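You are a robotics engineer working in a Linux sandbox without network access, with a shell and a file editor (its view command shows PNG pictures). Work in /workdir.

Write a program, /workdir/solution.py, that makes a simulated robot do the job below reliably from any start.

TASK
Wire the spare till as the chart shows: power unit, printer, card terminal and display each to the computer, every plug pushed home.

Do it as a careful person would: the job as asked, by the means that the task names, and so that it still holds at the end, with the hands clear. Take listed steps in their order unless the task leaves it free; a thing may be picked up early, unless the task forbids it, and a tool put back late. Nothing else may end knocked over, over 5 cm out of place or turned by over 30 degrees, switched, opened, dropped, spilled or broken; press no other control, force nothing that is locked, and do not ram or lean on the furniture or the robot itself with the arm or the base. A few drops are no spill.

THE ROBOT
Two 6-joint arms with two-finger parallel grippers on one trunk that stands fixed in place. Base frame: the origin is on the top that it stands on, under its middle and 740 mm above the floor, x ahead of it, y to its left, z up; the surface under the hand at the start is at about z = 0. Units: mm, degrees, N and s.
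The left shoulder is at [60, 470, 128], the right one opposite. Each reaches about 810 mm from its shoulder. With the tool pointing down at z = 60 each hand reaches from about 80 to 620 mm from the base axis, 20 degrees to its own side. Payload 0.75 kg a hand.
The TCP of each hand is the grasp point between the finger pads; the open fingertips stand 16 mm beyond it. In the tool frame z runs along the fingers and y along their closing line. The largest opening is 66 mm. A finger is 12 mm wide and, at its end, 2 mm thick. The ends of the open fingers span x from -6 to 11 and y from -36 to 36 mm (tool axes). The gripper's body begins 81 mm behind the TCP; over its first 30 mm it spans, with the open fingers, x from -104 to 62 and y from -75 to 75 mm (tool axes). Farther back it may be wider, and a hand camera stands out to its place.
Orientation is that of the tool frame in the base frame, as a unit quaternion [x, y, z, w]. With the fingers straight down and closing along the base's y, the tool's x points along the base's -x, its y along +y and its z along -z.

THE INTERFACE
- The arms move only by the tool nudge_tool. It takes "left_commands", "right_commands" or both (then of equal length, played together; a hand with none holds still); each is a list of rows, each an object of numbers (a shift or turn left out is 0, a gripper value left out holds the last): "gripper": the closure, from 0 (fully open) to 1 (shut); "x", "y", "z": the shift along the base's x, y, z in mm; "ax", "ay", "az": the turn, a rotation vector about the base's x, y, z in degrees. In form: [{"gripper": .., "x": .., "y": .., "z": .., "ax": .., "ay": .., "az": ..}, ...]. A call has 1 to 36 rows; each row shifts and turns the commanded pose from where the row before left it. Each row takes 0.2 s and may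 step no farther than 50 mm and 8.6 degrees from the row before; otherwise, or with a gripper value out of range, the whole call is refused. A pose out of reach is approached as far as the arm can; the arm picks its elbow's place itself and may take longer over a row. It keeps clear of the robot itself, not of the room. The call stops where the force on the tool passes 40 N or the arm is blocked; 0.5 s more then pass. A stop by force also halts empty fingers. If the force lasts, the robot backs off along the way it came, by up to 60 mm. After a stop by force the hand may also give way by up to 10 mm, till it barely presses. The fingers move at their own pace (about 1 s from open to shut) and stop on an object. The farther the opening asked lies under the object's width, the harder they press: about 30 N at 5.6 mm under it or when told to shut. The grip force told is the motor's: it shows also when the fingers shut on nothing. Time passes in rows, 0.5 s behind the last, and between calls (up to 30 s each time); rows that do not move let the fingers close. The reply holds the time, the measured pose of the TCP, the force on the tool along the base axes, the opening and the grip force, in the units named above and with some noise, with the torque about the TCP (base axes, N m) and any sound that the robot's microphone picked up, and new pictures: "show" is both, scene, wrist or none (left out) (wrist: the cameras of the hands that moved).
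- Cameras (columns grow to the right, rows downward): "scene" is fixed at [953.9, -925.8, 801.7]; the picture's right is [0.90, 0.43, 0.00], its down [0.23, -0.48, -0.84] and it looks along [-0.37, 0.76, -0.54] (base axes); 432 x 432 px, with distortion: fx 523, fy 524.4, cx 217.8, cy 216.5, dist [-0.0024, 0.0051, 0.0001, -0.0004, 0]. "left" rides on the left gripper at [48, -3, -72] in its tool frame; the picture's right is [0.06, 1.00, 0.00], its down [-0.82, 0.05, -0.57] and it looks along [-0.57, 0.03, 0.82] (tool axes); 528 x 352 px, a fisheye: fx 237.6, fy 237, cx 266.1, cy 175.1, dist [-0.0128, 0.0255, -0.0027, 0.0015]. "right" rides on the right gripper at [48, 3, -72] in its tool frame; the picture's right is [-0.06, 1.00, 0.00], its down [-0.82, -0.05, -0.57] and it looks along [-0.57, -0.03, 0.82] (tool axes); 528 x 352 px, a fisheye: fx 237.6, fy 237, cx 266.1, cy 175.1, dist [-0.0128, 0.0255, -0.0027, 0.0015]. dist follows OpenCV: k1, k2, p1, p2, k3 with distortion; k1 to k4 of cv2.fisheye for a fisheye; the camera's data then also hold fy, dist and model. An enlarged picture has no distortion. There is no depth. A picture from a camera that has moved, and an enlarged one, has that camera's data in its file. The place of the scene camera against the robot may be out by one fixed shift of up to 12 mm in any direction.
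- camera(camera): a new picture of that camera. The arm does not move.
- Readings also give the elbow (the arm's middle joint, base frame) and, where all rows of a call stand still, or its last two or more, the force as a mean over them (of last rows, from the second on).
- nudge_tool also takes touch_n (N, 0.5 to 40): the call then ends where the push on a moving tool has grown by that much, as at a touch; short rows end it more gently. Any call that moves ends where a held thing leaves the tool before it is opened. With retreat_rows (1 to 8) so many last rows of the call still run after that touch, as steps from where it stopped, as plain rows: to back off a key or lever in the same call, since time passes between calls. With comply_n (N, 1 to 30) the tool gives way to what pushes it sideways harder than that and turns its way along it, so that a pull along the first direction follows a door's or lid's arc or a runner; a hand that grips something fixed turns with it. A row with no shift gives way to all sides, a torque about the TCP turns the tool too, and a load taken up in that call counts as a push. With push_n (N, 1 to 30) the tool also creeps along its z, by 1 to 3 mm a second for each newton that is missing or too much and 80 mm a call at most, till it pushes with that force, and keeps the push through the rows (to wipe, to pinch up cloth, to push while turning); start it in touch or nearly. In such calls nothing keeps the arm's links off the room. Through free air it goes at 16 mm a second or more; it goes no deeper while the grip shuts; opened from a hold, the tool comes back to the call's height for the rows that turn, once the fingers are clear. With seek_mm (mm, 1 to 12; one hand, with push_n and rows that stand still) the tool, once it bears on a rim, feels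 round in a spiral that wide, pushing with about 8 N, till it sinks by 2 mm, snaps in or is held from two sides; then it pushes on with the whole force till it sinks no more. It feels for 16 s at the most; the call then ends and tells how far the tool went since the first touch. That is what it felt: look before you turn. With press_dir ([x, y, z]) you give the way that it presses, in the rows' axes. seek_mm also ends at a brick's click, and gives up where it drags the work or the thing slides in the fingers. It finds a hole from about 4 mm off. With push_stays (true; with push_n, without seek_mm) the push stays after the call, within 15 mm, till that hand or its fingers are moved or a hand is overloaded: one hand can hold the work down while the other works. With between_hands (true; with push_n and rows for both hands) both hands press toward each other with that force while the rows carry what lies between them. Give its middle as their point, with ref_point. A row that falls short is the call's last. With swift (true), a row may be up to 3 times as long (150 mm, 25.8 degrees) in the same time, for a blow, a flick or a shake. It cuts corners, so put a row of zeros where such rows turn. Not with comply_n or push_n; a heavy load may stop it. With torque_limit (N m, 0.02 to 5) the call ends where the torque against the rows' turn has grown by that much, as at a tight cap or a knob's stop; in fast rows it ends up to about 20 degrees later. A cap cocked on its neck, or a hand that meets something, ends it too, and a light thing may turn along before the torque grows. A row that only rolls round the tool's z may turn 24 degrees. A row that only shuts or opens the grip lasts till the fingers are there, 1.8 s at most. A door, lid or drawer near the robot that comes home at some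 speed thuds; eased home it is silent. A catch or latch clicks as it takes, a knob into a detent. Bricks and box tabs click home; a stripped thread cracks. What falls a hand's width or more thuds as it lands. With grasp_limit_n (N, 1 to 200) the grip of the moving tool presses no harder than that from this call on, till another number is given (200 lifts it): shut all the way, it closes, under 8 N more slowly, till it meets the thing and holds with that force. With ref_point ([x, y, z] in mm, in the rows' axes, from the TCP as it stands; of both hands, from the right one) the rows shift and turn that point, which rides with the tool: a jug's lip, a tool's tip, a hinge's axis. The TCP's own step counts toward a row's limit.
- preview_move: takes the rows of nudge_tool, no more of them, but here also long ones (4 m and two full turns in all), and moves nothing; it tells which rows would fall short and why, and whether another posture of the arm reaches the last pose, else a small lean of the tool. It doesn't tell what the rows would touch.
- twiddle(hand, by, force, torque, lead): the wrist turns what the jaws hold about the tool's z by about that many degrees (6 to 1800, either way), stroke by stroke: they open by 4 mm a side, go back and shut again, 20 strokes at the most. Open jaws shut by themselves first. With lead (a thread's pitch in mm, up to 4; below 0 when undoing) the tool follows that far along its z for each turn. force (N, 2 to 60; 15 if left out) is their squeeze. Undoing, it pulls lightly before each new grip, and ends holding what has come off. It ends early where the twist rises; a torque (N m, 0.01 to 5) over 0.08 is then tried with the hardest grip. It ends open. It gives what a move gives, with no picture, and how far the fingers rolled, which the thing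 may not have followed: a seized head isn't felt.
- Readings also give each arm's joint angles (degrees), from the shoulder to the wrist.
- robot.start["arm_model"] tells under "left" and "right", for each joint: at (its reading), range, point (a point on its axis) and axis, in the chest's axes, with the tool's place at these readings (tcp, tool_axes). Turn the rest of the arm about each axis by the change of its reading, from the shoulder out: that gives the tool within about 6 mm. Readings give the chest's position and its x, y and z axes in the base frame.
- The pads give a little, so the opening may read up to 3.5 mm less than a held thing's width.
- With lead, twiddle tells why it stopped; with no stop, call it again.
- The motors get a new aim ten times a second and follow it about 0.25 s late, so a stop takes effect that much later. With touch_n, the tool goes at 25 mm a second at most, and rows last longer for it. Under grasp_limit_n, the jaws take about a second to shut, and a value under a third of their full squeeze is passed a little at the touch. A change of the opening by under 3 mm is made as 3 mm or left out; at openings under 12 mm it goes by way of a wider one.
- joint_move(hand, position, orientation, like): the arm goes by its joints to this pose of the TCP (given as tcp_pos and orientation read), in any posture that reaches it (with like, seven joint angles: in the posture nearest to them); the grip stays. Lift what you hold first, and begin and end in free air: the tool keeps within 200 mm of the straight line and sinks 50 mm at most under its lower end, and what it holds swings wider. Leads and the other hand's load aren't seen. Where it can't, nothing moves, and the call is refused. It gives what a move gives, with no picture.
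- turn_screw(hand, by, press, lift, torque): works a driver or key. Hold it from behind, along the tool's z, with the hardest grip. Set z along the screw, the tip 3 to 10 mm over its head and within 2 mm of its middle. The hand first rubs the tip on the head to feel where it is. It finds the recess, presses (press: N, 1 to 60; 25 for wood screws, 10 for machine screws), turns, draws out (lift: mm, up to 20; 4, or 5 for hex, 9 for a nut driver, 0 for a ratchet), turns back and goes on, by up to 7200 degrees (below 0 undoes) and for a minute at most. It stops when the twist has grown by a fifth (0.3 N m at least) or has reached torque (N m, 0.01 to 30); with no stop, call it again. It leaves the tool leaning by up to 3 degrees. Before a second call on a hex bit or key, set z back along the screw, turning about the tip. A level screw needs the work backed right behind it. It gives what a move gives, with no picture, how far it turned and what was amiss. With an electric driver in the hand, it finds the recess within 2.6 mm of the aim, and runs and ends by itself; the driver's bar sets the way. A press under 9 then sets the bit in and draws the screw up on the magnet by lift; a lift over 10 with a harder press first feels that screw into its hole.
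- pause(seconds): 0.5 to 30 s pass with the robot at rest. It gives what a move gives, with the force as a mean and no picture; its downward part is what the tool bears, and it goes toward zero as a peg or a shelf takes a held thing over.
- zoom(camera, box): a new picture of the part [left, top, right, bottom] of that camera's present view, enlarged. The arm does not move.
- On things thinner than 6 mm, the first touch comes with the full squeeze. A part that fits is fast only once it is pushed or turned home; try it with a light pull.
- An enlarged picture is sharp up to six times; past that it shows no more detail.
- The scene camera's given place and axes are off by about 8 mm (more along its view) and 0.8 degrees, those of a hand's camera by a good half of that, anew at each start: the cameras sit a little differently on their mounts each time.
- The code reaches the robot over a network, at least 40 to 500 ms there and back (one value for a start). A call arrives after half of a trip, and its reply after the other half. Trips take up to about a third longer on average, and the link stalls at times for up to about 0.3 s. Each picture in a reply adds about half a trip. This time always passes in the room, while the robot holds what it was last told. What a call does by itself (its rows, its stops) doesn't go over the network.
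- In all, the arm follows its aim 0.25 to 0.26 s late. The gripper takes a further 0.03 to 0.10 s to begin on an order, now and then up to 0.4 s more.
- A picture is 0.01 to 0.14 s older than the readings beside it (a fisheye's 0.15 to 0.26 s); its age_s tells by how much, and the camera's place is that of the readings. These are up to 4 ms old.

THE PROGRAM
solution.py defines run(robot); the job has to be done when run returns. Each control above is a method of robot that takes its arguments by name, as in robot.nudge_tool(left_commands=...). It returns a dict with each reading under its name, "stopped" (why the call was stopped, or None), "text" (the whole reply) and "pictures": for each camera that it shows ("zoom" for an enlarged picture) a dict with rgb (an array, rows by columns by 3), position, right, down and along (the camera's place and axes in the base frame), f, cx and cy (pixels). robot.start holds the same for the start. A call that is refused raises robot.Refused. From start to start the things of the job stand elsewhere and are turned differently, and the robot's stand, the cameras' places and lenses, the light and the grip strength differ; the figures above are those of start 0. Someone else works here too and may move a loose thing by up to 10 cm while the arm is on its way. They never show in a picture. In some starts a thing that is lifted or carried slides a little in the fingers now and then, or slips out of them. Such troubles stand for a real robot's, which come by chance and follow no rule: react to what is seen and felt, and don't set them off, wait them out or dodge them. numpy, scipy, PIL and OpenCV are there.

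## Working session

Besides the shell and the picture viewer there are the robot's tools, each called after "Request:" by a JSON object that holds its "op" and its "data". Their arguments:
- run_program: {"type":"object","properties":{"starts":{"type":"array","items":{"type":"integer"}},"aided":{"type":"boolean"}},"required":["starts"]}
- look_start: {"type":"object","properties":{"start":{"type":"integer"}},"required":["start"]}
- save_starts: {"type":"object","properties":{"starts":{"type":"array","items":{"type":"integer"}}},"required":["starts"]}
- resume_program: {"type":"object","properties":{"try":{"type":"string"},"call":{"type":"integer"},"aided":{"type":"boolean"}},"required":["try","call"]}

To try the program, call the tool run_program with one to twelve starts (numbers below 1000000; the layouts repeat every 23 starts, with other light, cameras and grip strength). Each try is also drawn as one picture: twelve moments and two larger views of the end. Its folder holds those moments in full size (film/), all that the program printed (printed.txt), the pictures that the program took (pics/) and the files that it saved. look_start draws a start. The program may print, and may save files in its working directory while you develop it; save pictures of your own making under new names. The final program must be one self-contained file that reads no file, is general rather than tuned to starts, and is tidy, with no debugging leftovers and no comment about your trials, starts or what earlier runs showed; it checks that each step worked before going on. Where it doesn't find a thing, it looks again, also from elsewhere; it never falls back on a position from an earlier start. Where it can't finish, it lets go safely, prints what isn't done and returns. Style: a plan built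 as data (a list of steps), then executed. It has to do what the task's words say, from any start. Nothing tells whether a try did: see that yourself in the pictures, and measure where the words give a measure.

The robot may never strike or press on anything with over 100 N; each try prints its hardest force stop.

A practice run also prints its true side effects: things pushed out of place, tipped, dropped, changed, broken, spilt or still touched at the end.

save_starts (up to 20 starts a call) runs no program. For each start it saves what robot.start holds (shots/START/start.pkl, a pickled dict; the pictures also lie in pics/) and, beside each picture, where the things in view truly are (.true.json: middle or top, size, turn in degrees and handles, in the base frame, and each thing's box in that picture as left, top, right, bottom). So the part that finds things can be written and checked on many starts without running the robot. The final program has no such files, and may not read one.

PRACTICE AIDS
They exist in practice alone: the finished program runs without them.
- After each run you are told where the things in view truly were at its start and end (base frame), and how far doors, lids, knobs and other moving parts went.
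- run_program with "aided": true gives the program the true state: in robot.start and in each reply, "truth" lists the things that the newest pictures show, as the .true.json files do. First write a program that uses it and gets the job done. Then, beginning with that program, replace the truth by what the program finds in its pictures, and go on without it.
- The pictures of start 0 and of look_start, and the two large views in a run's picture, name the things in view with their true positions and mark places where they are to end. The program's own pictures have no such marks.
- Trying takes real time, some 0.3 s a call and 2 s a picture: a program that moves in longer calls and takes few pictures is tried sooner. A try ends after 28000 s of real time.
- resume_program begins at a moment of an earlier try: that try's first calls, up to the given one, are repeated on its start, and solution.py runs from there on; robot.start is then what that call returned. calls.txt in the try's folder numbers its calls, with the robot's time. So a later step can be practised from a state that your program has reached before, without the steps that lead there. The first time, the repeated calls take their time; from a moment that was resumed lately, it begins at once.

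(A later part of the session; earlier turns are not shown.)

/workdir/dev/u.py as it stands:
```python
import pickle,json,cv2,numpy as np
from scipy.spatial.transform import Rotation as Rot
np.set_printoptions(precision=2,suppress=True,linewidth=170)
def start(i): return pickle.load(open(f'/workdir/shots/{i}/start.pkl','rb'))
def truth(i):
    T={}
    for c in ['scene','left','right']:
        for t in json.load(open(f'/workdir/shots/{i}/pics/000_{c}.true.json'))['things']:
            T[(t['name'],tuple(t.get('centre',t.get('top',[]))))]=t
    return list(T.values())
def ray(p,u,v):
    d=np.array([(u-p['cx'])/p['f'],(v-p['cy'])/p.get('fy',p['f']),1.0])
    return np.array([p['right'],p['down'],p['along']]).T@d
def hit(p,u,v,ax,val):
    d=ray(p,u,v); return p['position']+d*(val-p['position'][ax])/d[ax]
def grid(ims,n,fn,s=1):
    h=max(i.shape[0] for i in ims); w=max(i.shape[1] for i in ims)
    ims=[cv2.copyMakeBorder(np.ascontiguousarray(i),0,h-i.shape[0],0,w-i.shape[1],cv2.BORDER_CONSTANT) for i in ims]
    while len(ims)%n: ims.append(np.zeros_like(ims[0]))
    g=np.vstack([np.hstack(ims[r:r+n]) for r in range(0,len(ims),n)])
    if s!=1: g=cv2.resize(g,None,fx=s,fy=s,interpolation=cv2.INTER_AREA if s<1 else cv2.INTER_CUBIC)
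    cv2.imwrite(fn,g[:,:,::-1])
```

Request:
{"op": "run_program", "data": {"starts": [3,9,13,19], "aided": true}}

```text
start 3: the program ran to its end; ended at 1 s after 16 calls; force stops 0; side effects: none; picture: runs/005_start3/film.png
truly, at the start (base frame, mm): red lead middle [459.0, 30.0, 3.0]; red plug middle [511.0, -83.0, 6.0], turned -153.0 degrees; red plug middle [468.0, -105.0, 6.0], turned -153.0 degrees; blue lead middle [600.0, 164.0, 3.0]; blue plug middle [626.0, 34.0, 6.0], turned -179.0 degrees; blue plug middle [578.0, 33.0, 6.0], turned -179.0 degrees; yellow lead middle [475.0, -337.0, 4.0]; yellow plug middle [499.0, -207.0, 6.0], turned -5.0 degrees; yellow plug middle [452.0, -205.0, 6.0], turned 0.0 degrees; green lead middle [545.0, -327.0, 4.0]; green plug middle [619.0, -219.0, 6.0], turned -26.0 degrees; green plug middle [578.0, -198.0, 6.0], turned -19.0 degrees; wiring chart middle [173.0, -184.0, 210.0], turned 77.0 degrees
truly, at the end (base frame, mm): red lead middle [459.0, 30.0, 3.0]; red plug middle [511.0, -83.0, 6.0], turned -153.0 degrees; red plug middle [468.0, -105.0, 6.0], turned -153.0 degrees; blue lead middle [600.0, 164.0, 3.0]; blue plug middle [626.0, 34.0, 6.0], turned -179.0 degrees; blue plug middle [578.0, 33.0, 6.0], turned -179.0 degrees; yellow lead middle [475.0, -337.0, 4.0]; yellow plug middle [499.0, -207.0, 6.0], turned -5.0 degrees; yellow plug middle [452.0, -205.0, 6.0], turned 0.0 degrees; green lead middle [545.0, -327.0, 4.0]; green plug middle [619.0, -219.0, 6.0], turned -26.0 degrees; green plug middle [578.0, -198.0, 6.0], turned -19.0 degrees; wiring chart middle [173.0, -184.0, 210.0], turned 77.0 degrees

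start 9: the program ran to its end; ended at 2 s after 16 calls; force stops 0; side effects: none; picture: runs/005_start9/film.png
truly, at the start (base frame, mm): red lead middle [115.0, -237.0, 3.0]; red plug middle [91.0, -107.0, 6.0], turned 0.0 degrees; red plug middle [139.0, -107.0, 6.0], turned 0.0 degrees; blue lead middle [29.0, -233.0, 3.0]; blue plug middle [5.0, -104.0, 6.0], turned 0.0 degrees; blue plug middle [53.0, -104.0, 6.0], turned 0.0 degrees; yellow lead middle [146.0, 227.0, 3.0]; yellow plug middle [105.0, 108.0, 6.0], turned 157.0 degrees; yellow plug middle [150.0, 89.0, 6.0], turned 157.0 degrees; green lead middle [-17.0, 244.0, 3.0]; green plug middle [-31.0, 113.0, 6.0], turned -175.0 degrees; green plug middle [17.0, 117.0, 6.0], turned -175.0 degrees; wiring chart middle [472.0, 43.0, 210.0], turned -88.0 degrees
truly, at the end (base frame, mm): red lead middle [115.0, -237.0, 3.0]; red plug middle [91.0, -107.0, 6.0], turned 0.0 degrees; red plug middle [139.0, -107.0, 6.0], turned 0.0 degrees; blue lead middle [29.0, -233.0, 3.0]; blue plug middle [5.0, -104.0, 6.0], turned 0.0 degrees; blue plug middle [53.0, -104.0, 6.0], turned 0.0 degrees; yellow lead middle [146.0, 227.0, 3.0]; yellow plug middle [105.0, 108.0, 6.0], turned 157.0 degrees; yellow plug middle [150.0, 89.0, 6.0], turned 157.0 degrees; green lead middle [-17.0, 244.0, 3.0]; green plug middle [-31.0, 113.0, 6.0], turned -175.0 degrees; green plug middle [17.0, 117.0, 6.0], turned -175.0 degrees; wiring chart middle [472.0, 43.0, 210.0], turned -88.0 degrees

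start 13: the program ran to its end; ended at 8 s after 16 calls; force stops 0; side effects: none; picture: runs/005_start13/film.png
truly, at the start (base frame, mm): red lead middle [464.0, 74.0, 3.0]; red plug middle [526.0, -32.0, 6.0], turned -146.0 degrees; red plug middle [487.0, -59.0, 6.0], turned -146.0 degrees; blue lead middle [636.0, 173.0, 3.0]; blue plug middle [595.0, 48.0, 6.0], turned 152.0 degrees; blue plug middle [553.0, 71.0, 6.0], turned 152.0 degrees; yellow lead middle [522.0, -279.0, 3.0]; yellow plug middle [516.0, -146.0, 6.0], turned 13.0 degrees; yellow plug middle [468.0, -155.0, 6.0], turned 14.0 degrees; green lead middle [584.0, -371.0, 4.0]; green plug middle [621.0, -235.0, 6.0], turned -7.0 degrees; green plug middle [573.0, -250.0, 6.0], turned -12.0 degrees; wiring chart middle [150.0, -180.0, 210.0], turned 96.0 degrees
truly, at the end (base frame, mm): red lead middle [464.0, 74.0, 3.0]; red plug middle [526.0, -32.0, 6.0], turned -146.0 degrees; red plug middle [487.0, -59.0, 6.0], turned -146.0 degrees; blue lead middle [636.0, 173.0, 3.0]; blue plug middle [595.0, 48.0, 6.0], turned 152.0 degrees; blue plug middle [553.0, 71.0, 6.0], turned 152.0 degrees; yellow lead middle [522.0, -279.0, 3.0]; yellow plug middle [516.0, -146.0, 6.0], turned 13.0 degrees; yellow plug middle [468.0, -155.0, 6.0], turned 14.0 degrees; green lead middle [584.0, -371.0, 4.0]; green plug middle [621.0, -235.0, 6.0], turned -7.0 degrees; green plug middle [573.0, -250.0, 6.0], turned -12.0 degrees; wiring chart middle [150.0, -180.0, 210.0], turned 96.0 degrees

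start 19: the program ran to its end; ended at 2 s after 16 calls; force stops 0; side effects: none; picture: runs/005_start19/film.png
truly, at the start (base frame, mm): red lead middle [504.0, 1.0, 3.0]; red plug middle [531.0, -128.0, 6.0], turned -179.0 degrees; red plug middle [483.0, -129.0, 6.0], turned -179.0 degrees; blue lead middle [626.0, -25.0, 3.0]; blue plug middle [644.0, -156.0, 6.0], turned 177.0 degrees; blue plug middle [596.0, -154.0, 6.0], turned 177.0 degrees; yellow lead middle [479.0, -373.0, 3.0]; yellow plug middle [525.0, -250.0, 6.0], turned -15.0 degrees; yellow plug middle [479.0, -238.0, 6.0], turned -15.0 degrees; green lead middle [602.0, -451.0, 3.0]; green plug middle [611.0, -319.0, 6.0], turned 7.0 degrees; green plug middle [563.0, -325.0, 6.0], turned 7.0 degrees; wiring chart middle [191.0, -36.0, 210.0], turned 95.0 degrees
truly, at the end (base frame, mm): red lead middle [504.0, 1.0, 3.0]; red plug middle [531.0, -128.0, 6.0], turned -179.0 degrees; red plug middle [483.0, -129.0, 6.0], turned -179.0 degrees; blue lead middle [626.0, -25.0, 3.0]; blue plug middle [644.0, -156.0, 6.0], turned 177.0 degrees; blue plug middle [596.0, -154.0, 6.0], turned 177.0 degrees; yellow lead middle [479.0, -373.0, 3.0]; yellow plug middle [525.0, -250.0, 6.0], turned -15.0 degrees; yellow plug middle [479.0, -238.0, 6.0], turned -15.0 degrees; green lead middle [602.0, -451.0, 3.0]; green plug middle [611.0, -319.0, 6.0], turned 7.0 degrees; green plug middle [563.0, -325.0, 6.0], turned 7.0 degrees; wiring chart middle [191.0, -36.0, 210.0], turned 95.0 degrees
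```

```bash
cd /workdir/dev && python3 -c "
from u import *
for s in (3,9,13,19):
    o=pickle.load(open(f'../runs/005_start{s}/z.pkl','rb'))
    grid([p['rgb'] for p in o],4,f'../v/m{s}.png')
    print([(p['f'],p['cx'],p['cy']) for p in o[:6]], {k:v for k,v in start(s)['pictures']['scene'].items() if k in('f','fy','cx','cy','dist')})
"
```

```text
[(1784.9, 871.0, 864.5), (1783.6, 439.0, 864.1), (1783.6, 7.0, 864.4), (1782.2, -424.7, 863.9), (1786.2, 871.6, 433.5), (1783.6, 439.0, 433.3)] {'f': 446.1, 'cx': 217.8, 'cy': 216.5, 'fy': 447.2, 'dist': array([-0.  ,  0.01,  0.  , -0.  ,  0.  ])}
[(1590.5, 871.0, 864.5), (1589.3, 439.0, 864.1), (1589.3, 7.0, 864.4), (1588.1, -424.7, 863.9), (1591.6, 871.6, 433.5), (1589.3, 439.0, 433.3)] {'f': 397.5, 'cx': 217.8, 'cy': 216.5, 'fy': 398.5, 'dist': array([-0.  ,  0.01,  0.  , -0.  ,  0.  ])}
[(1518.4, 871.3, 865.0), (1516.1, 439.0, 864.4), (1516.1, 7.0, 864.4), (1515.0, -424.7, 863.9), (1517.2, 871.0, 433.5), (1516.1, 439.0, 433.3)] {'f': 379.2, 'cx': 217.8, 'cy': 216.5, 'fy': 380.1, 'dist': array([-0.  ,  0.01,  0.  , -0.  ,  0.  ])}
[(1684.6, 871.0, 864.5), (1683.3, 439.0, 864.1), (1683.3, 7.0, 864.2), (1682.1, -424.7, 863.9), (1685.8, 871.6, 433.5), (1683.3, 439.0, 433.2)] {'f': 421.0, 'cx': 217.8, 'cy': 216.5, 'fy': 422.1, 'dist': array([-0.  ,  0.01,  0.  , -0.  ,  0.  ])}
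```

View /workdir/v/m3.png

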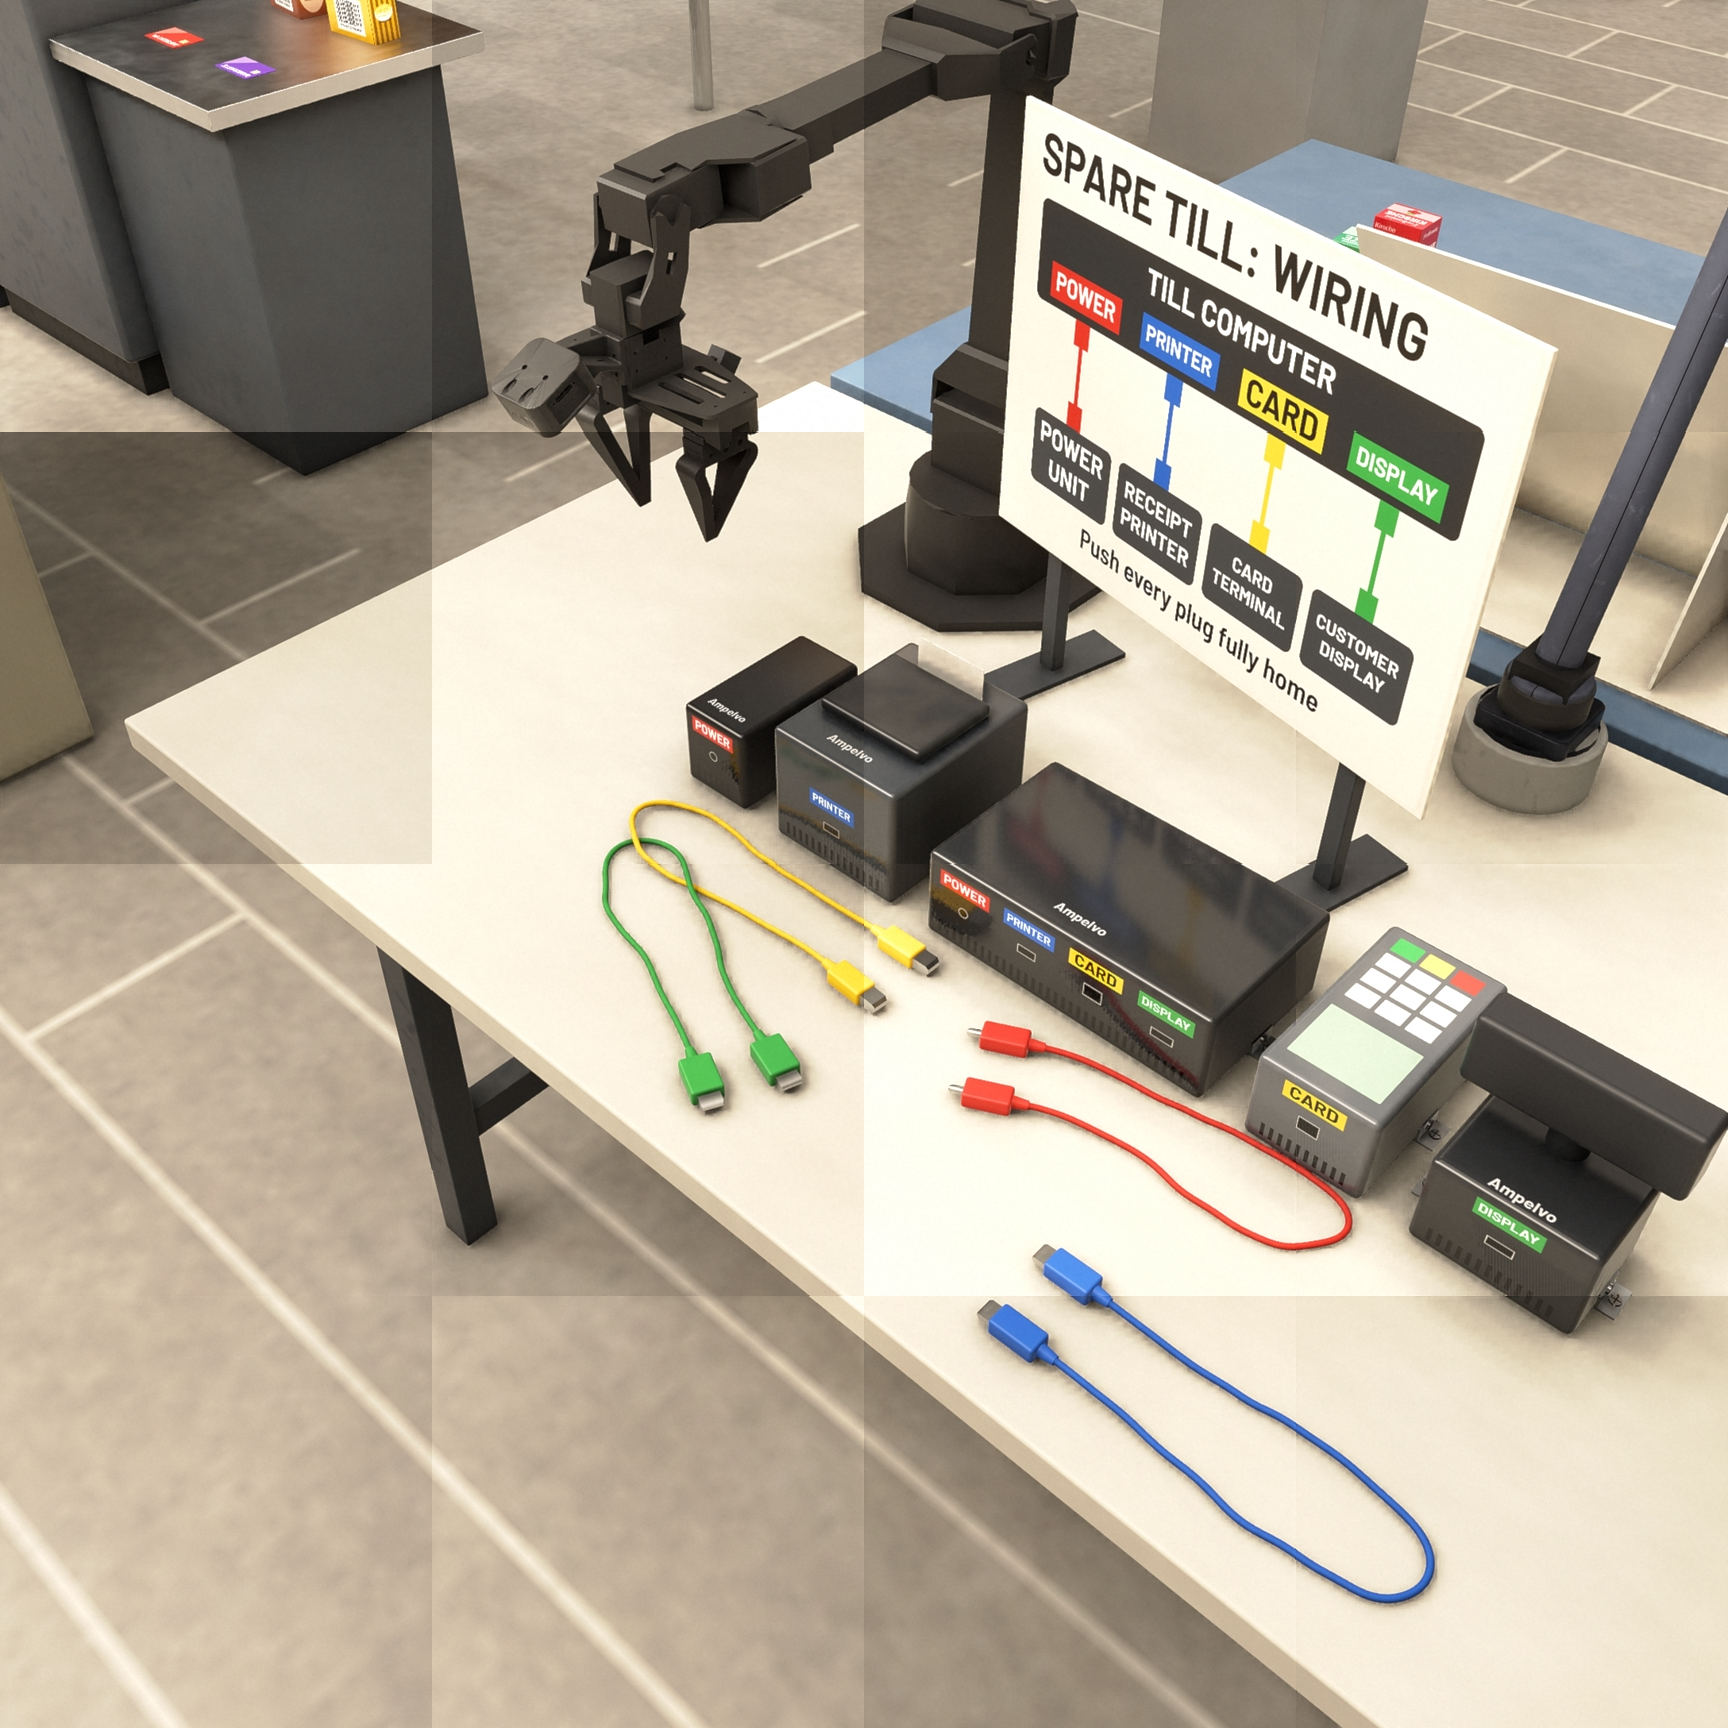

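View /workdir/v/m9.png

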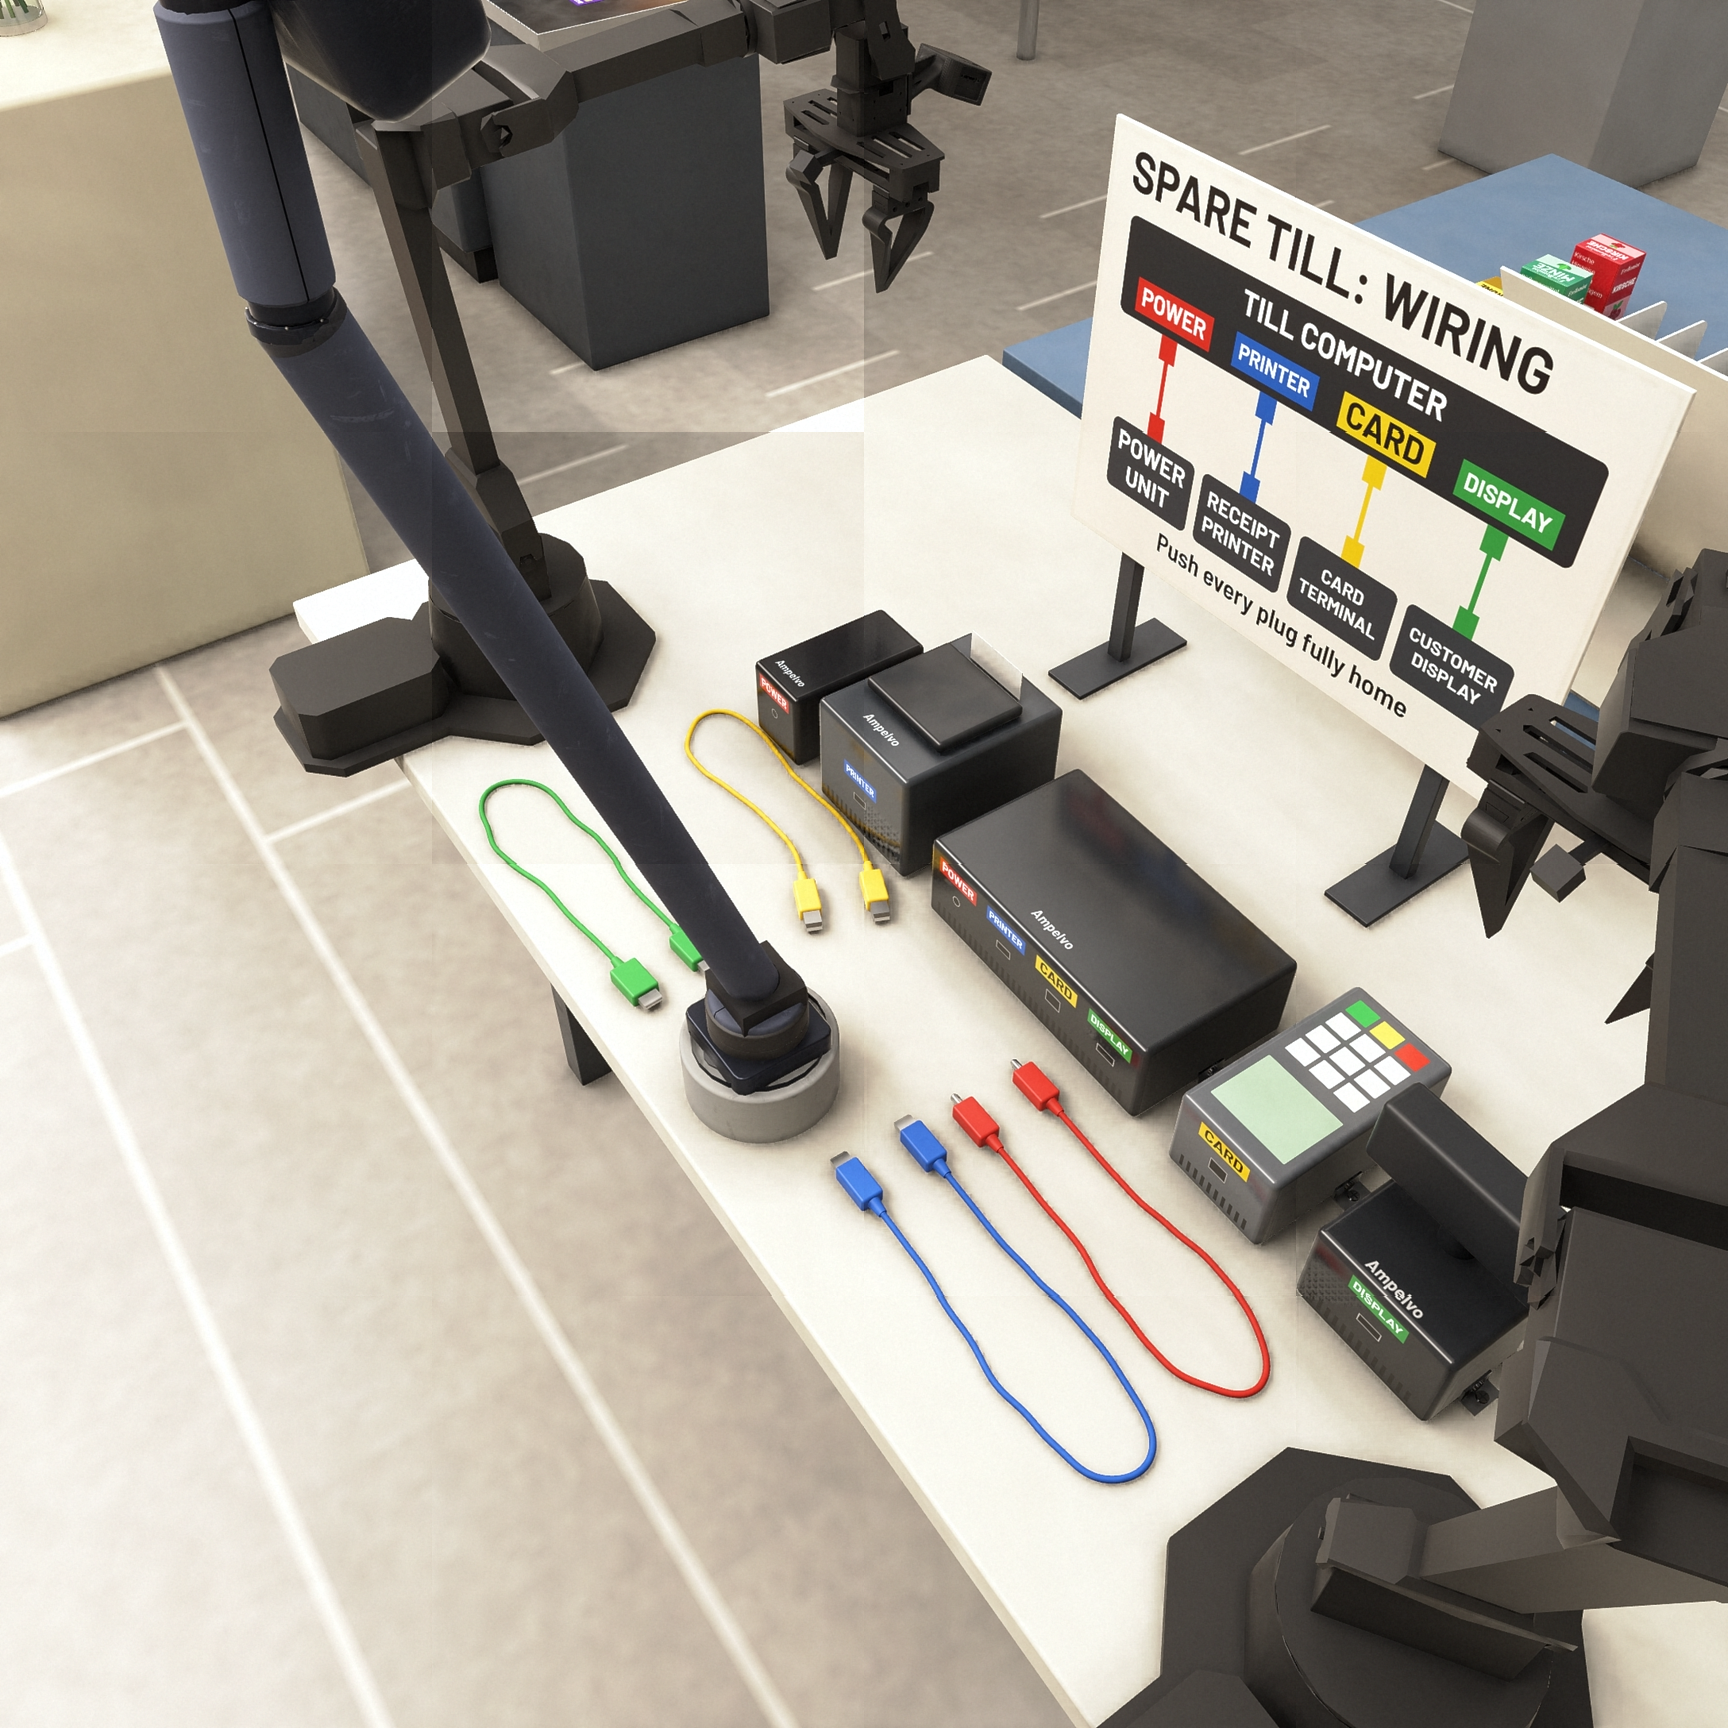

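```bash
cd /workdir/dev && cat > lay.py <<'EOF'
from u import *
from scipy.optimize import least_squares
HUE={'red':(170,8),'yellow':(17,32),'green':(45,80),'blue':(100,120)}
def blobs(rgb,c):
    big=cv2.resize(rgb,None,fx=3,fy=3,interpolation=cv2.INTER_CUBIC)
    h,s,v=cv2.split(cv2.cvtColor(big,cv2.COLOR_RGB2HSV))
    a,b=HUE[c]; m=((h>=a)&(h<=b)) if a<b else ((h>=a)|(h<=b))
    ch=big.max(2).astype(int)-big.min(2)
    m&=(s>(130 if c=='yellow' else 70))&(ch>30)
    m=cv2.morphologyEx(m.astype(np.uint8),cv2.MORPH_CLOSE,np.ones((5,5)))
    m=cv2.morphologyEx(m,cv2.MORPH_OPEN,cv2.getStructuringElement(cv2.MORPH_ELLIPSE,(6,6)))
    n,l,st,cen=cv2.connectedComponentsWithStats(m)
    out=[]
    for i in range(1,n):
        if st[i,4]<40: continue
        ring=cv2.dilate((l==i).astype(np.uint8),np.ones((15,15)))-cv2.dilate((l==i).astype(np.uint8),np.ones((7,7)))
        out.append(((cen[i]+.5)/3-.5,st[i,4]/9,np.median(v[ring>0])))
    return out
for i in range(23):
    p=start(i)['pictures']['scene']; T=truth(i)
    res=[]
    for c in HUE:
        for uv,a,bg in blobs(p['rgb'],c):
            P=hit(p,*uv,2,52)
            if bg<110 and abs(P[1])<600 and (350<P[0]<460 if i!=9 else 150<P[0]<250): res.append((int(P[1]),int(P[0]),c[0]))
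    ch=[t for t in T if 'chart' in t['name']][0]
    a=np.radians(ch['yaw']); d=np.array([np.cos(a),np.sin(a)])*215; c=np.array(ch['centre'][:2])
    e1=c-d-[60,-470]; e2=c+d-[60,470]
    print(i,' '.join(f'{c}({x},{y})' for y,x,c in sorted(res)),'| R d%.0f a%.0f  L d%.0f a%.0f'%(np.hypot(*e1),np.degrees(np.arctan2(e1[1],e1[0])),np.hypot(*e2),-np.degrees(np.arctan2(e2[1],e2[0]))))
EOF
python3 lay.py
```

```text
0 r(416,-312) r(414,-80) y(413,24) y(412,176) | R d226 a65  L d330 a68
1 r(430,-367) b(430,-268) b(429,-248) b(429,-233) r(430,-135) y(430,-37) | R d349 a74  L d194 a65
2 r(403,-382) r(404,-143) y(405,-35) g(405,25) g(405,35) y(405,123) g(405,249) | R d138 a56  L d405 a78
3 r(429,-445) b(429,-310) y(444,-207) r(425,-203) b(428,-143) y(426,-97) g(426,-57) g(426,-34) y(425,62) g(424,184) | R d100 a50  L d473 a70
4 r(412,-350) r(410,-106) y(407,-1) | R d200 a68  L d330 a80
5 r(436,-361) r(434,-121) y(433,-32) g(434,25) g(434,37) y(433,129) g(432,258) | R d141 a49  L d429 a71
6 r(350,-355) b(352,-239) r(354,-133) y(356,-21) y(355,1) | R d157 a49  L d397 a82
7 r(417,-157) r(418,-130) | R d184 a40  L d403 a77
8 r(418,-359) r(420,-126) y(421,-20) g(422,31) y(424,137) g(425,256) | R d246 a74  L d286 a73
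9 g(175,-368) g(175,-143) g(175,-131) y(178,-73) r(177,25) r(178,243) r(180,269) | R d833 a61  L d767 a57
10 r(426,-128) y(426,-22) y(424,130) g(423,254) g(424,268) | R d164 a52  L d397 a73
11 r(425,-364) r(425,-126) y(425,-20) y(423,134) g(423,270) | R d349 a72  L d193 a69
12 r(367,-363) r(371,-124) y(373,-17) g(374,39) g(378,273) | R d294 a77  L d259 a61
13 r(384,-351) r(390,-132) y(392,-25) g(394,18) g(394,36) g(400,257) g(401,270) | R d136 a34  L d441 a81
14 r(396,-304) r(400,-66) y(402,40) | R d183 a65  L d358 a74
15 r(443,-396) r(441,-161) y(440,-57) | R d126 a34  L d453 a76
16 r(353,-289) r(352,-44) y(351,61) g(350,126) y(351,223) | R d275 a72  L d259 a74
17 r(435,-356) r(435,-332) r(435,-126) | R d330 a78  L d270 a48
18 r(386,-328) r(386,-84) y(383,21) g(386,88) | R d153 a49  L d402 a80
19 r(417,-465) r(416,-231) y(415,-127) y(415,22) | R d266 a56  L d313 a69
20 r(421,-412) b(428,-311) b(429,-288) r(417,-180) b(424,-127) y(417,-76) g(426,-39) g(415,-15) y(414,78) g(411,199) | R d214 a132  L d545 a70
21 r(379,-368) | R d317 a58  L d279 a60
22 r(428,-347) r(426,-112) y(425,-9) | R d196 a49  L d371 a79
```

```bash
cd /workdir/dev && cat > kin.py <<'EOF'
import numpy as np
from scipy.spatial.transform import Rotation as Rot
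def Rx(a): c,s=np.cos(a),np.sin(a); return np.array([[1,0,0],[0,c,-s],[0,s,c]])
def Ry(a): c,s=np.cos(a),np.sin(a); return np.array([[c,0,s],[0,1,0],[-s,0,c]])
def Rz(a): c,s=np.cos(a),np.sin(a); return np.array([[c,-s,0],[s,c,0],[0,0,1]])
L1,L2,L3,BEND=305.9,300.0,199.7,np.radians(11.24)
SH={'left':np.array([60,470,128.0]),'right':np.array([60,-470,128.0])}
SG={'left':np.array([-1,1,1,-1,1,-1]),'right':np.ones(6)}
LO=np.radians([-175,-104,2,-175,-105,-175]); HI=np.radians([175,70,178,175,126,175])
def qof(r,h): return np.radians(np.delete(r[h+'_joint angles'],2))*SG[h]
def fk(h,q,par=None,full=False):
    l1,l2,l3,b=par if par is not None else (L1,L2,L3,BEND)
    A=Rz(q[0]); B=A@Ry(q[1]+b); e=SH[h]+B[:,2]*l1
    C=A@Ry(q[1]+q[2]); w=e+C[:,2]*l2
    D=C@Rz(q[3]); E=D@Ry(q[4]); R=E@Rz(q[5]); p=w+R[:,2]*l3
    if full: return p,R,[SH[h],SH[h],e,w,w,w],[A[:,2],A[:,1],A[:,1],C[:,2],D[:,1],E[:,2]]
    return p,R
def jac(h,q,pt=None):
    p,R,P,A=fk(h,q,full=True)
    if pt is not None: p=p+R@pt
    return np.array([np.r_[np.cross(a,p-o),a] for o,a in zip(P,A)]).T
def ik(h,p,R):
    w=p-R[:,2]*L3-SH[h]; d=np.linalg.norm(w)
    if d>L1+L2-0.01: return None
    q0=np.arctan2(w[1],w[0]); bend=np.arccos((d*d-L1*L1-L2*L2)/(2*L1*L2))
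    up=np.arctan2(np.hypot(w[0],w[1]),w[2])-np.arctan2(L2*np.sin(bend),L1+L2*np.cos(bend))
    M=(Rz(q0)@Ry(up+bend)).T@R
    return np.array([q0,up-BEND,bend+BEND,np.arctan2(M[1,2],M[0,2]),np.arccos(np.clip(M[2,2],-1,1)),np.arctan2(M[2,1],-M[2,0])])
def pose(r,h): return np.array(r[h+'_tcp_pos']),Rot.from_quat(r[h+'_orientation']).as_matrix()
def tool(head,lean=0):
    "head: direction of the tool's -x; lean>0: wrist moves ahead"
    return Rz(np.radians(head))@Ry(np.radians(180+lean))
EOF
python3 -c "
from u import *; from kin import *
from scipy.optimize import least_squares
S=[start(i) for i in range(23)]
def f(x): return np.concatenate([fk(h,qof(s,h),x)[0]-pose(s,h)[0] for s in S for h in SH])
r=least_squares(f,[L1,L2,L3,BEND]); print(r.x,np.degrees(r.x[3]),np.std(r.fun),np.std(f(None)))
print(max(np.degrees(Rot.from_matrix(fk(h,qof(s,h))[1]@pose(s,h)[1].T).magnitude()) for s in S for h in SH))
print(np.abs([np.degrees(ik(h,*pose(s,h))-qof(s,h)) for s in S for h in SH]).max(0))
for s in S[:6]:
  for h in SH:
    p,R=pose(s,h); c=s['pictures'][h]; print(h,R.T@(c['position']-p),R.T@c['along'],R.T@c['right'],c['f'],c['fy'],c['cx'],c['cy'],list(c['dist']))
"
```

```text
[306.01 299.97 199.79   0.2 ] 11.240428126210412 0.22281637160371873 0.22397767097822197
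0.22529831288774038
[0.08 0.78 1.53 0.16 0.83 0.17]
left [ 47.52  -1.91 -72.96] [-0.57  0.03  0.82] [0.06 1.   0.  ] 237.6 237.0 266.1 175.1 [np.float64(-0.0128), np.float64(0.0255), np.float64(-0.0027), np.float64(0.0015)]
right [ 48.26   2.87 -71.95] [-0.57 -0.04  0.82] [-0.06  1.    0.  ] 237.6 237.0 266.1 175.1 [np.float64(-0.0128), np.float64(0.0255), np.float64(-0.0027), np.float64(0.0015)]
left [ 47.76  -2.15 -73.07] [-0.57  0.04  0.82] [ 0.06  1.   -0.  ] 237.6 237.0 266.1 175.1 [np.float64(-0.0128), np.float64(0.0255), np.float64(-0.0027), np.float64(0.0015)]
right [ 48.21   2.93 -71.76] [-0.57 -0.03  0.82] [-0.06  1.    0.  ] 237.6 237.0 266.1 175.1 [np.float64(-0.0128), np.float64(0.0255), np.float64(-0.0027), np.float64(0.0015)]
left [ 47.76  -2.15 -72.76] [-0.57  0.04  0.82] [ 0.06  1.   -0.  ] 237.6 237.0 266.1 175.1 [np.float64(-0.0128), np.float64(0.0255), np.float64(-0.0027), np.float64(0.0015)]
right [ 48.5    2.92 -71.85] [-0.57 -0.03  0.82] [-0.06  1.   -0.  ] 237.6 237.0 266.1 175.1 [np.float64(-0.0128), np.float64(0.0255), np.float64(-0.0027), np.float64(0.0015)]
left [ 47.32  -2.15 -73.15] [-0.57  0.04  0.82] [ 0.06  1.   -0.  ] 237.6 237.0 266.1 175.1 [np.float64(-0.0128), np.float64(0.0255), np.float64(-0.0027), np.float64(0.0015)]
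right [ 48.21   3.15 -71.94] [-0.57 -0.04  0.82] [-0.06  1.   -0.  ] 237.6 237.0 266.1 175.1 [np.float64(-0.0128), np.float64(0.0255), np.float64(-0.0027), np.float64(0.0015)]
left [ 47.82  -1.96 -73.16] [-0.57  0.04  0.82] [ 0.06  1.   -0.  ] 237.6 237.0 266.1 175.1 [np.float64(-0.0128), np.float64(0.0255), np.float64(-0.0027), np.float64(0.0015)]
right [ 48.21   3.27 -72.26] [-0.57 -0.04  0.82] [-0.06  1.    0.  ] 237.6 237.0 266.1 175.1 [np.float64(-0.0128), np.float64(0.0255), np.float64(-0.0027), np.float64(0.0015)]
left [ 47.42  -2.06 -73.16] [-0.57  0.03  0.82] [ 0.06  1.   -0.  ] 237.6 237.0 266.1 175.1 [np.float64(-0.0128), np.float64(0.0255), np.float64(-0.0027), np.float64(0.0015)]
right [ 48.35   2.92 -71.97] [-0.57 -0.04  0.82] [-0.06  1.    0.  ] 237.6 237.0 266.1 175.1 [np.float64(-0.0128), np.float64(0.0255), np.float64(-0.0027), np.float64(0.0015)]
```

```bash
cd /workdir && cat > dev/h.py <<'EOF'
import pickle,numpy as np,traceback
from kin import *
np.set_printoptions(precision=2,suppress=True,linewidth=170)
class H:
    def __init__(s,robot):
        s.robot=robot; s.r=robot.start; s.log=[('start',{},robot.start)]
        s.cmd={h:pose(s.r,h) for h in SH}
    def call(s,name,**k):
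        r=getattr(s.robot,name)(**k); s.log.append((name,k,r))
        if 'left_tcp_pos' in r or 'right_tcp_pos' in r: s.r={**s.r,**r}
        return r
    def rows(s,h,p,R,step=30,turn=7):
        p0,R0=s.cmd[h]; d=np.array(p)-p0; w=np.degrees(Rot.from_matrix(R@R0.T).as_rotvec())
        n=max(1,int(np.ceil(max(np.linalg.norm(d)/step,np.linalg.norm(w)/turn))))
        s.cmd[h]=(np.array(p,float),R)
        return [dict(zip(['x','y','z','ax','ay','az'],map(float,np.r_[d,w]/n))) for _ in range(n)]
    def go(s,h,p,R,step=30,turn=7,still=0,**k):
        rows=s.rows(h,p,R,step,turn)+[{'x':0}]*still
        r=s.call('nudge_tool',**{h+'_commands':rows},**k); s.show(h); return r
    def grip(s,h,g,**k):
        r=s.call('nudge_tool',**{h+'_commands':[{'gripper':g}]},**k); s.show(h); return r
    def show(s,h):
        r=s.r; p,R=pose(r,h); pc,Rc=s.cmd[h]; qc=ik(h,pc,Rc)
        print(len(s.log)-1,'t%.1f'%r['clock'],p,'err',p-pc,'dq',np.degrees(qof(r,h)-qc) if qc is not None else None,'F',r[h+'_ft_force'],'g',r[h+'_grip_width'],r[h+'_finger_force'],r['stopped'] or '')
def wrap(f):
    def run(robot):
        s=H(robot)
        try: f(s)
        except Exception: traceback.print_exc(); print(traceback.format_exc())
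        pickle.dump(s.log,open('log.pkl','wb'))
        print(' '*3000)
    return run
EOF
cat > solution.py <<'EOF'
import sys; sys.path.insert(0,'/workdir/dev')
from h import *
@wrap
def run(s):
    L='left'
    s.go('right',[400,-400,230],tool(0))
    r=s.go(L,[500,155,200],tool(-87),show='wrist'); print(r['text'])
    for i in range(2): s.go(L,*s.cmd[L])
    s.go(L,[500,155,100],tool(-87),show='wrist')
    for d in ([1,0,0],)*6+([-1,0,0],)*6+([0,0,1],)*8+([0,0,-1],)*8+([0,1,0],)*6+([0,-1,0],)*6:
        s.go(L,s.cmd[L][0]+d,s.cmd[L][1])
    s.call('pause',seconds=3); s.show(L)
    s.go(L,[504,152,45],tool(-87),show='wrist')
    s.call('zoom',camera=L,box=[166,75,366,275])
    s.go(L,[490,176,60],tool(-180),show='wrist')
    s.call('zoom',camera=L,box=[166,25,366,225])
    s.grip(L,0.75,show='wrist')
    s.call('zoom',camera=L,box=[166,75,366,275])
    s.grip(L,1,show='wrist')
    s.call('zoom',camera=L,box=[166,75,366,275])
    s.call('zoom',camera=L,box=[0,0,528,352])
    s.call('zoom',camera=L,box=[300,0,500,100])
    s.call('zoom',camera='scene',box=[170,110,300,240])
    r=s.call('preview_move',left_commands=[{'x':300}]); print(r)
EOF
```

```text
(no output)
```

Request:
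{"op": "run_program", "data": {"starts": [0], "aided": true}}

```text
start 0: the program ran to its end; ended at 56 s after 58 calls; force stops 0; side effects: none; picture: runs/006_start0/film.png
truly, at the start (base frame, mm): red lead middle [473.0, 280.0, 3.0]; red plug middle [504.0, 152.0, 6.0], turned -177.0 degrees; red plug middle [456.0, 149.0, 6.0], turned -177.0 degrees; blue lead middle [555.0, 243.0, 3.0]; blue plug middle [614.0, 124.0, 6.0], turned -164.0 degrees; blue plug middle [567.0, 111.0, 6.0], turned -164.0 degrees; yellow lead middle [526.0, -241.0, 3.0]; yellow plug middle [531.0, -108.0, 6.0], turned 8.0 degrees; yellow plug middle [484.0, -114.0, 6.0], turned 8.0 degrees; green lead middle [575.0, -120.0, 3.0]; green plug middle [563.0, 11.0, 6.0], turned 13.0 degrees; green plug middle [517.0, 0.0, 6.0], turned 13.0 degrees; wiring chart middle [169.0, -50.0, 210.0], turned 86.0 degrees
truly, at the end (base frame, mm): red lead middle [473.0, 280.0, 3.0]; red plug middle [504.0, 152.0, 6.0], turned -177.0 degrees; red plug middle [456.0, 149.0, 6.0], turned -177.0 degrees; blue lead middle [555.0, 243.0, 3.0]; blue plug middle [614.0, 124.0, 6.0], turned -164.0 degrees; blue plug middle [567.0, 111.0, 6.0], turned -164.0 degrees; yellow lead middle [526.0, -241.0, 3.0]; yellow plug middle [531.0, -108.0, 6.0], turned 8.0 degrees; yellow plug middle [484.0, -114.0, 6.0], turned 8.0 degrees; green lead middle [575.0, -120.0, 3.0]; green plug middle [563.0, 11.0, 6.0], turned 13.0 degrees; green plug middle [517.0, 0.0, 6.0], turned 13.0 degrees; wiring chart middle [169.0, -50.0, 210.0], turned 86.0 degrees
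```

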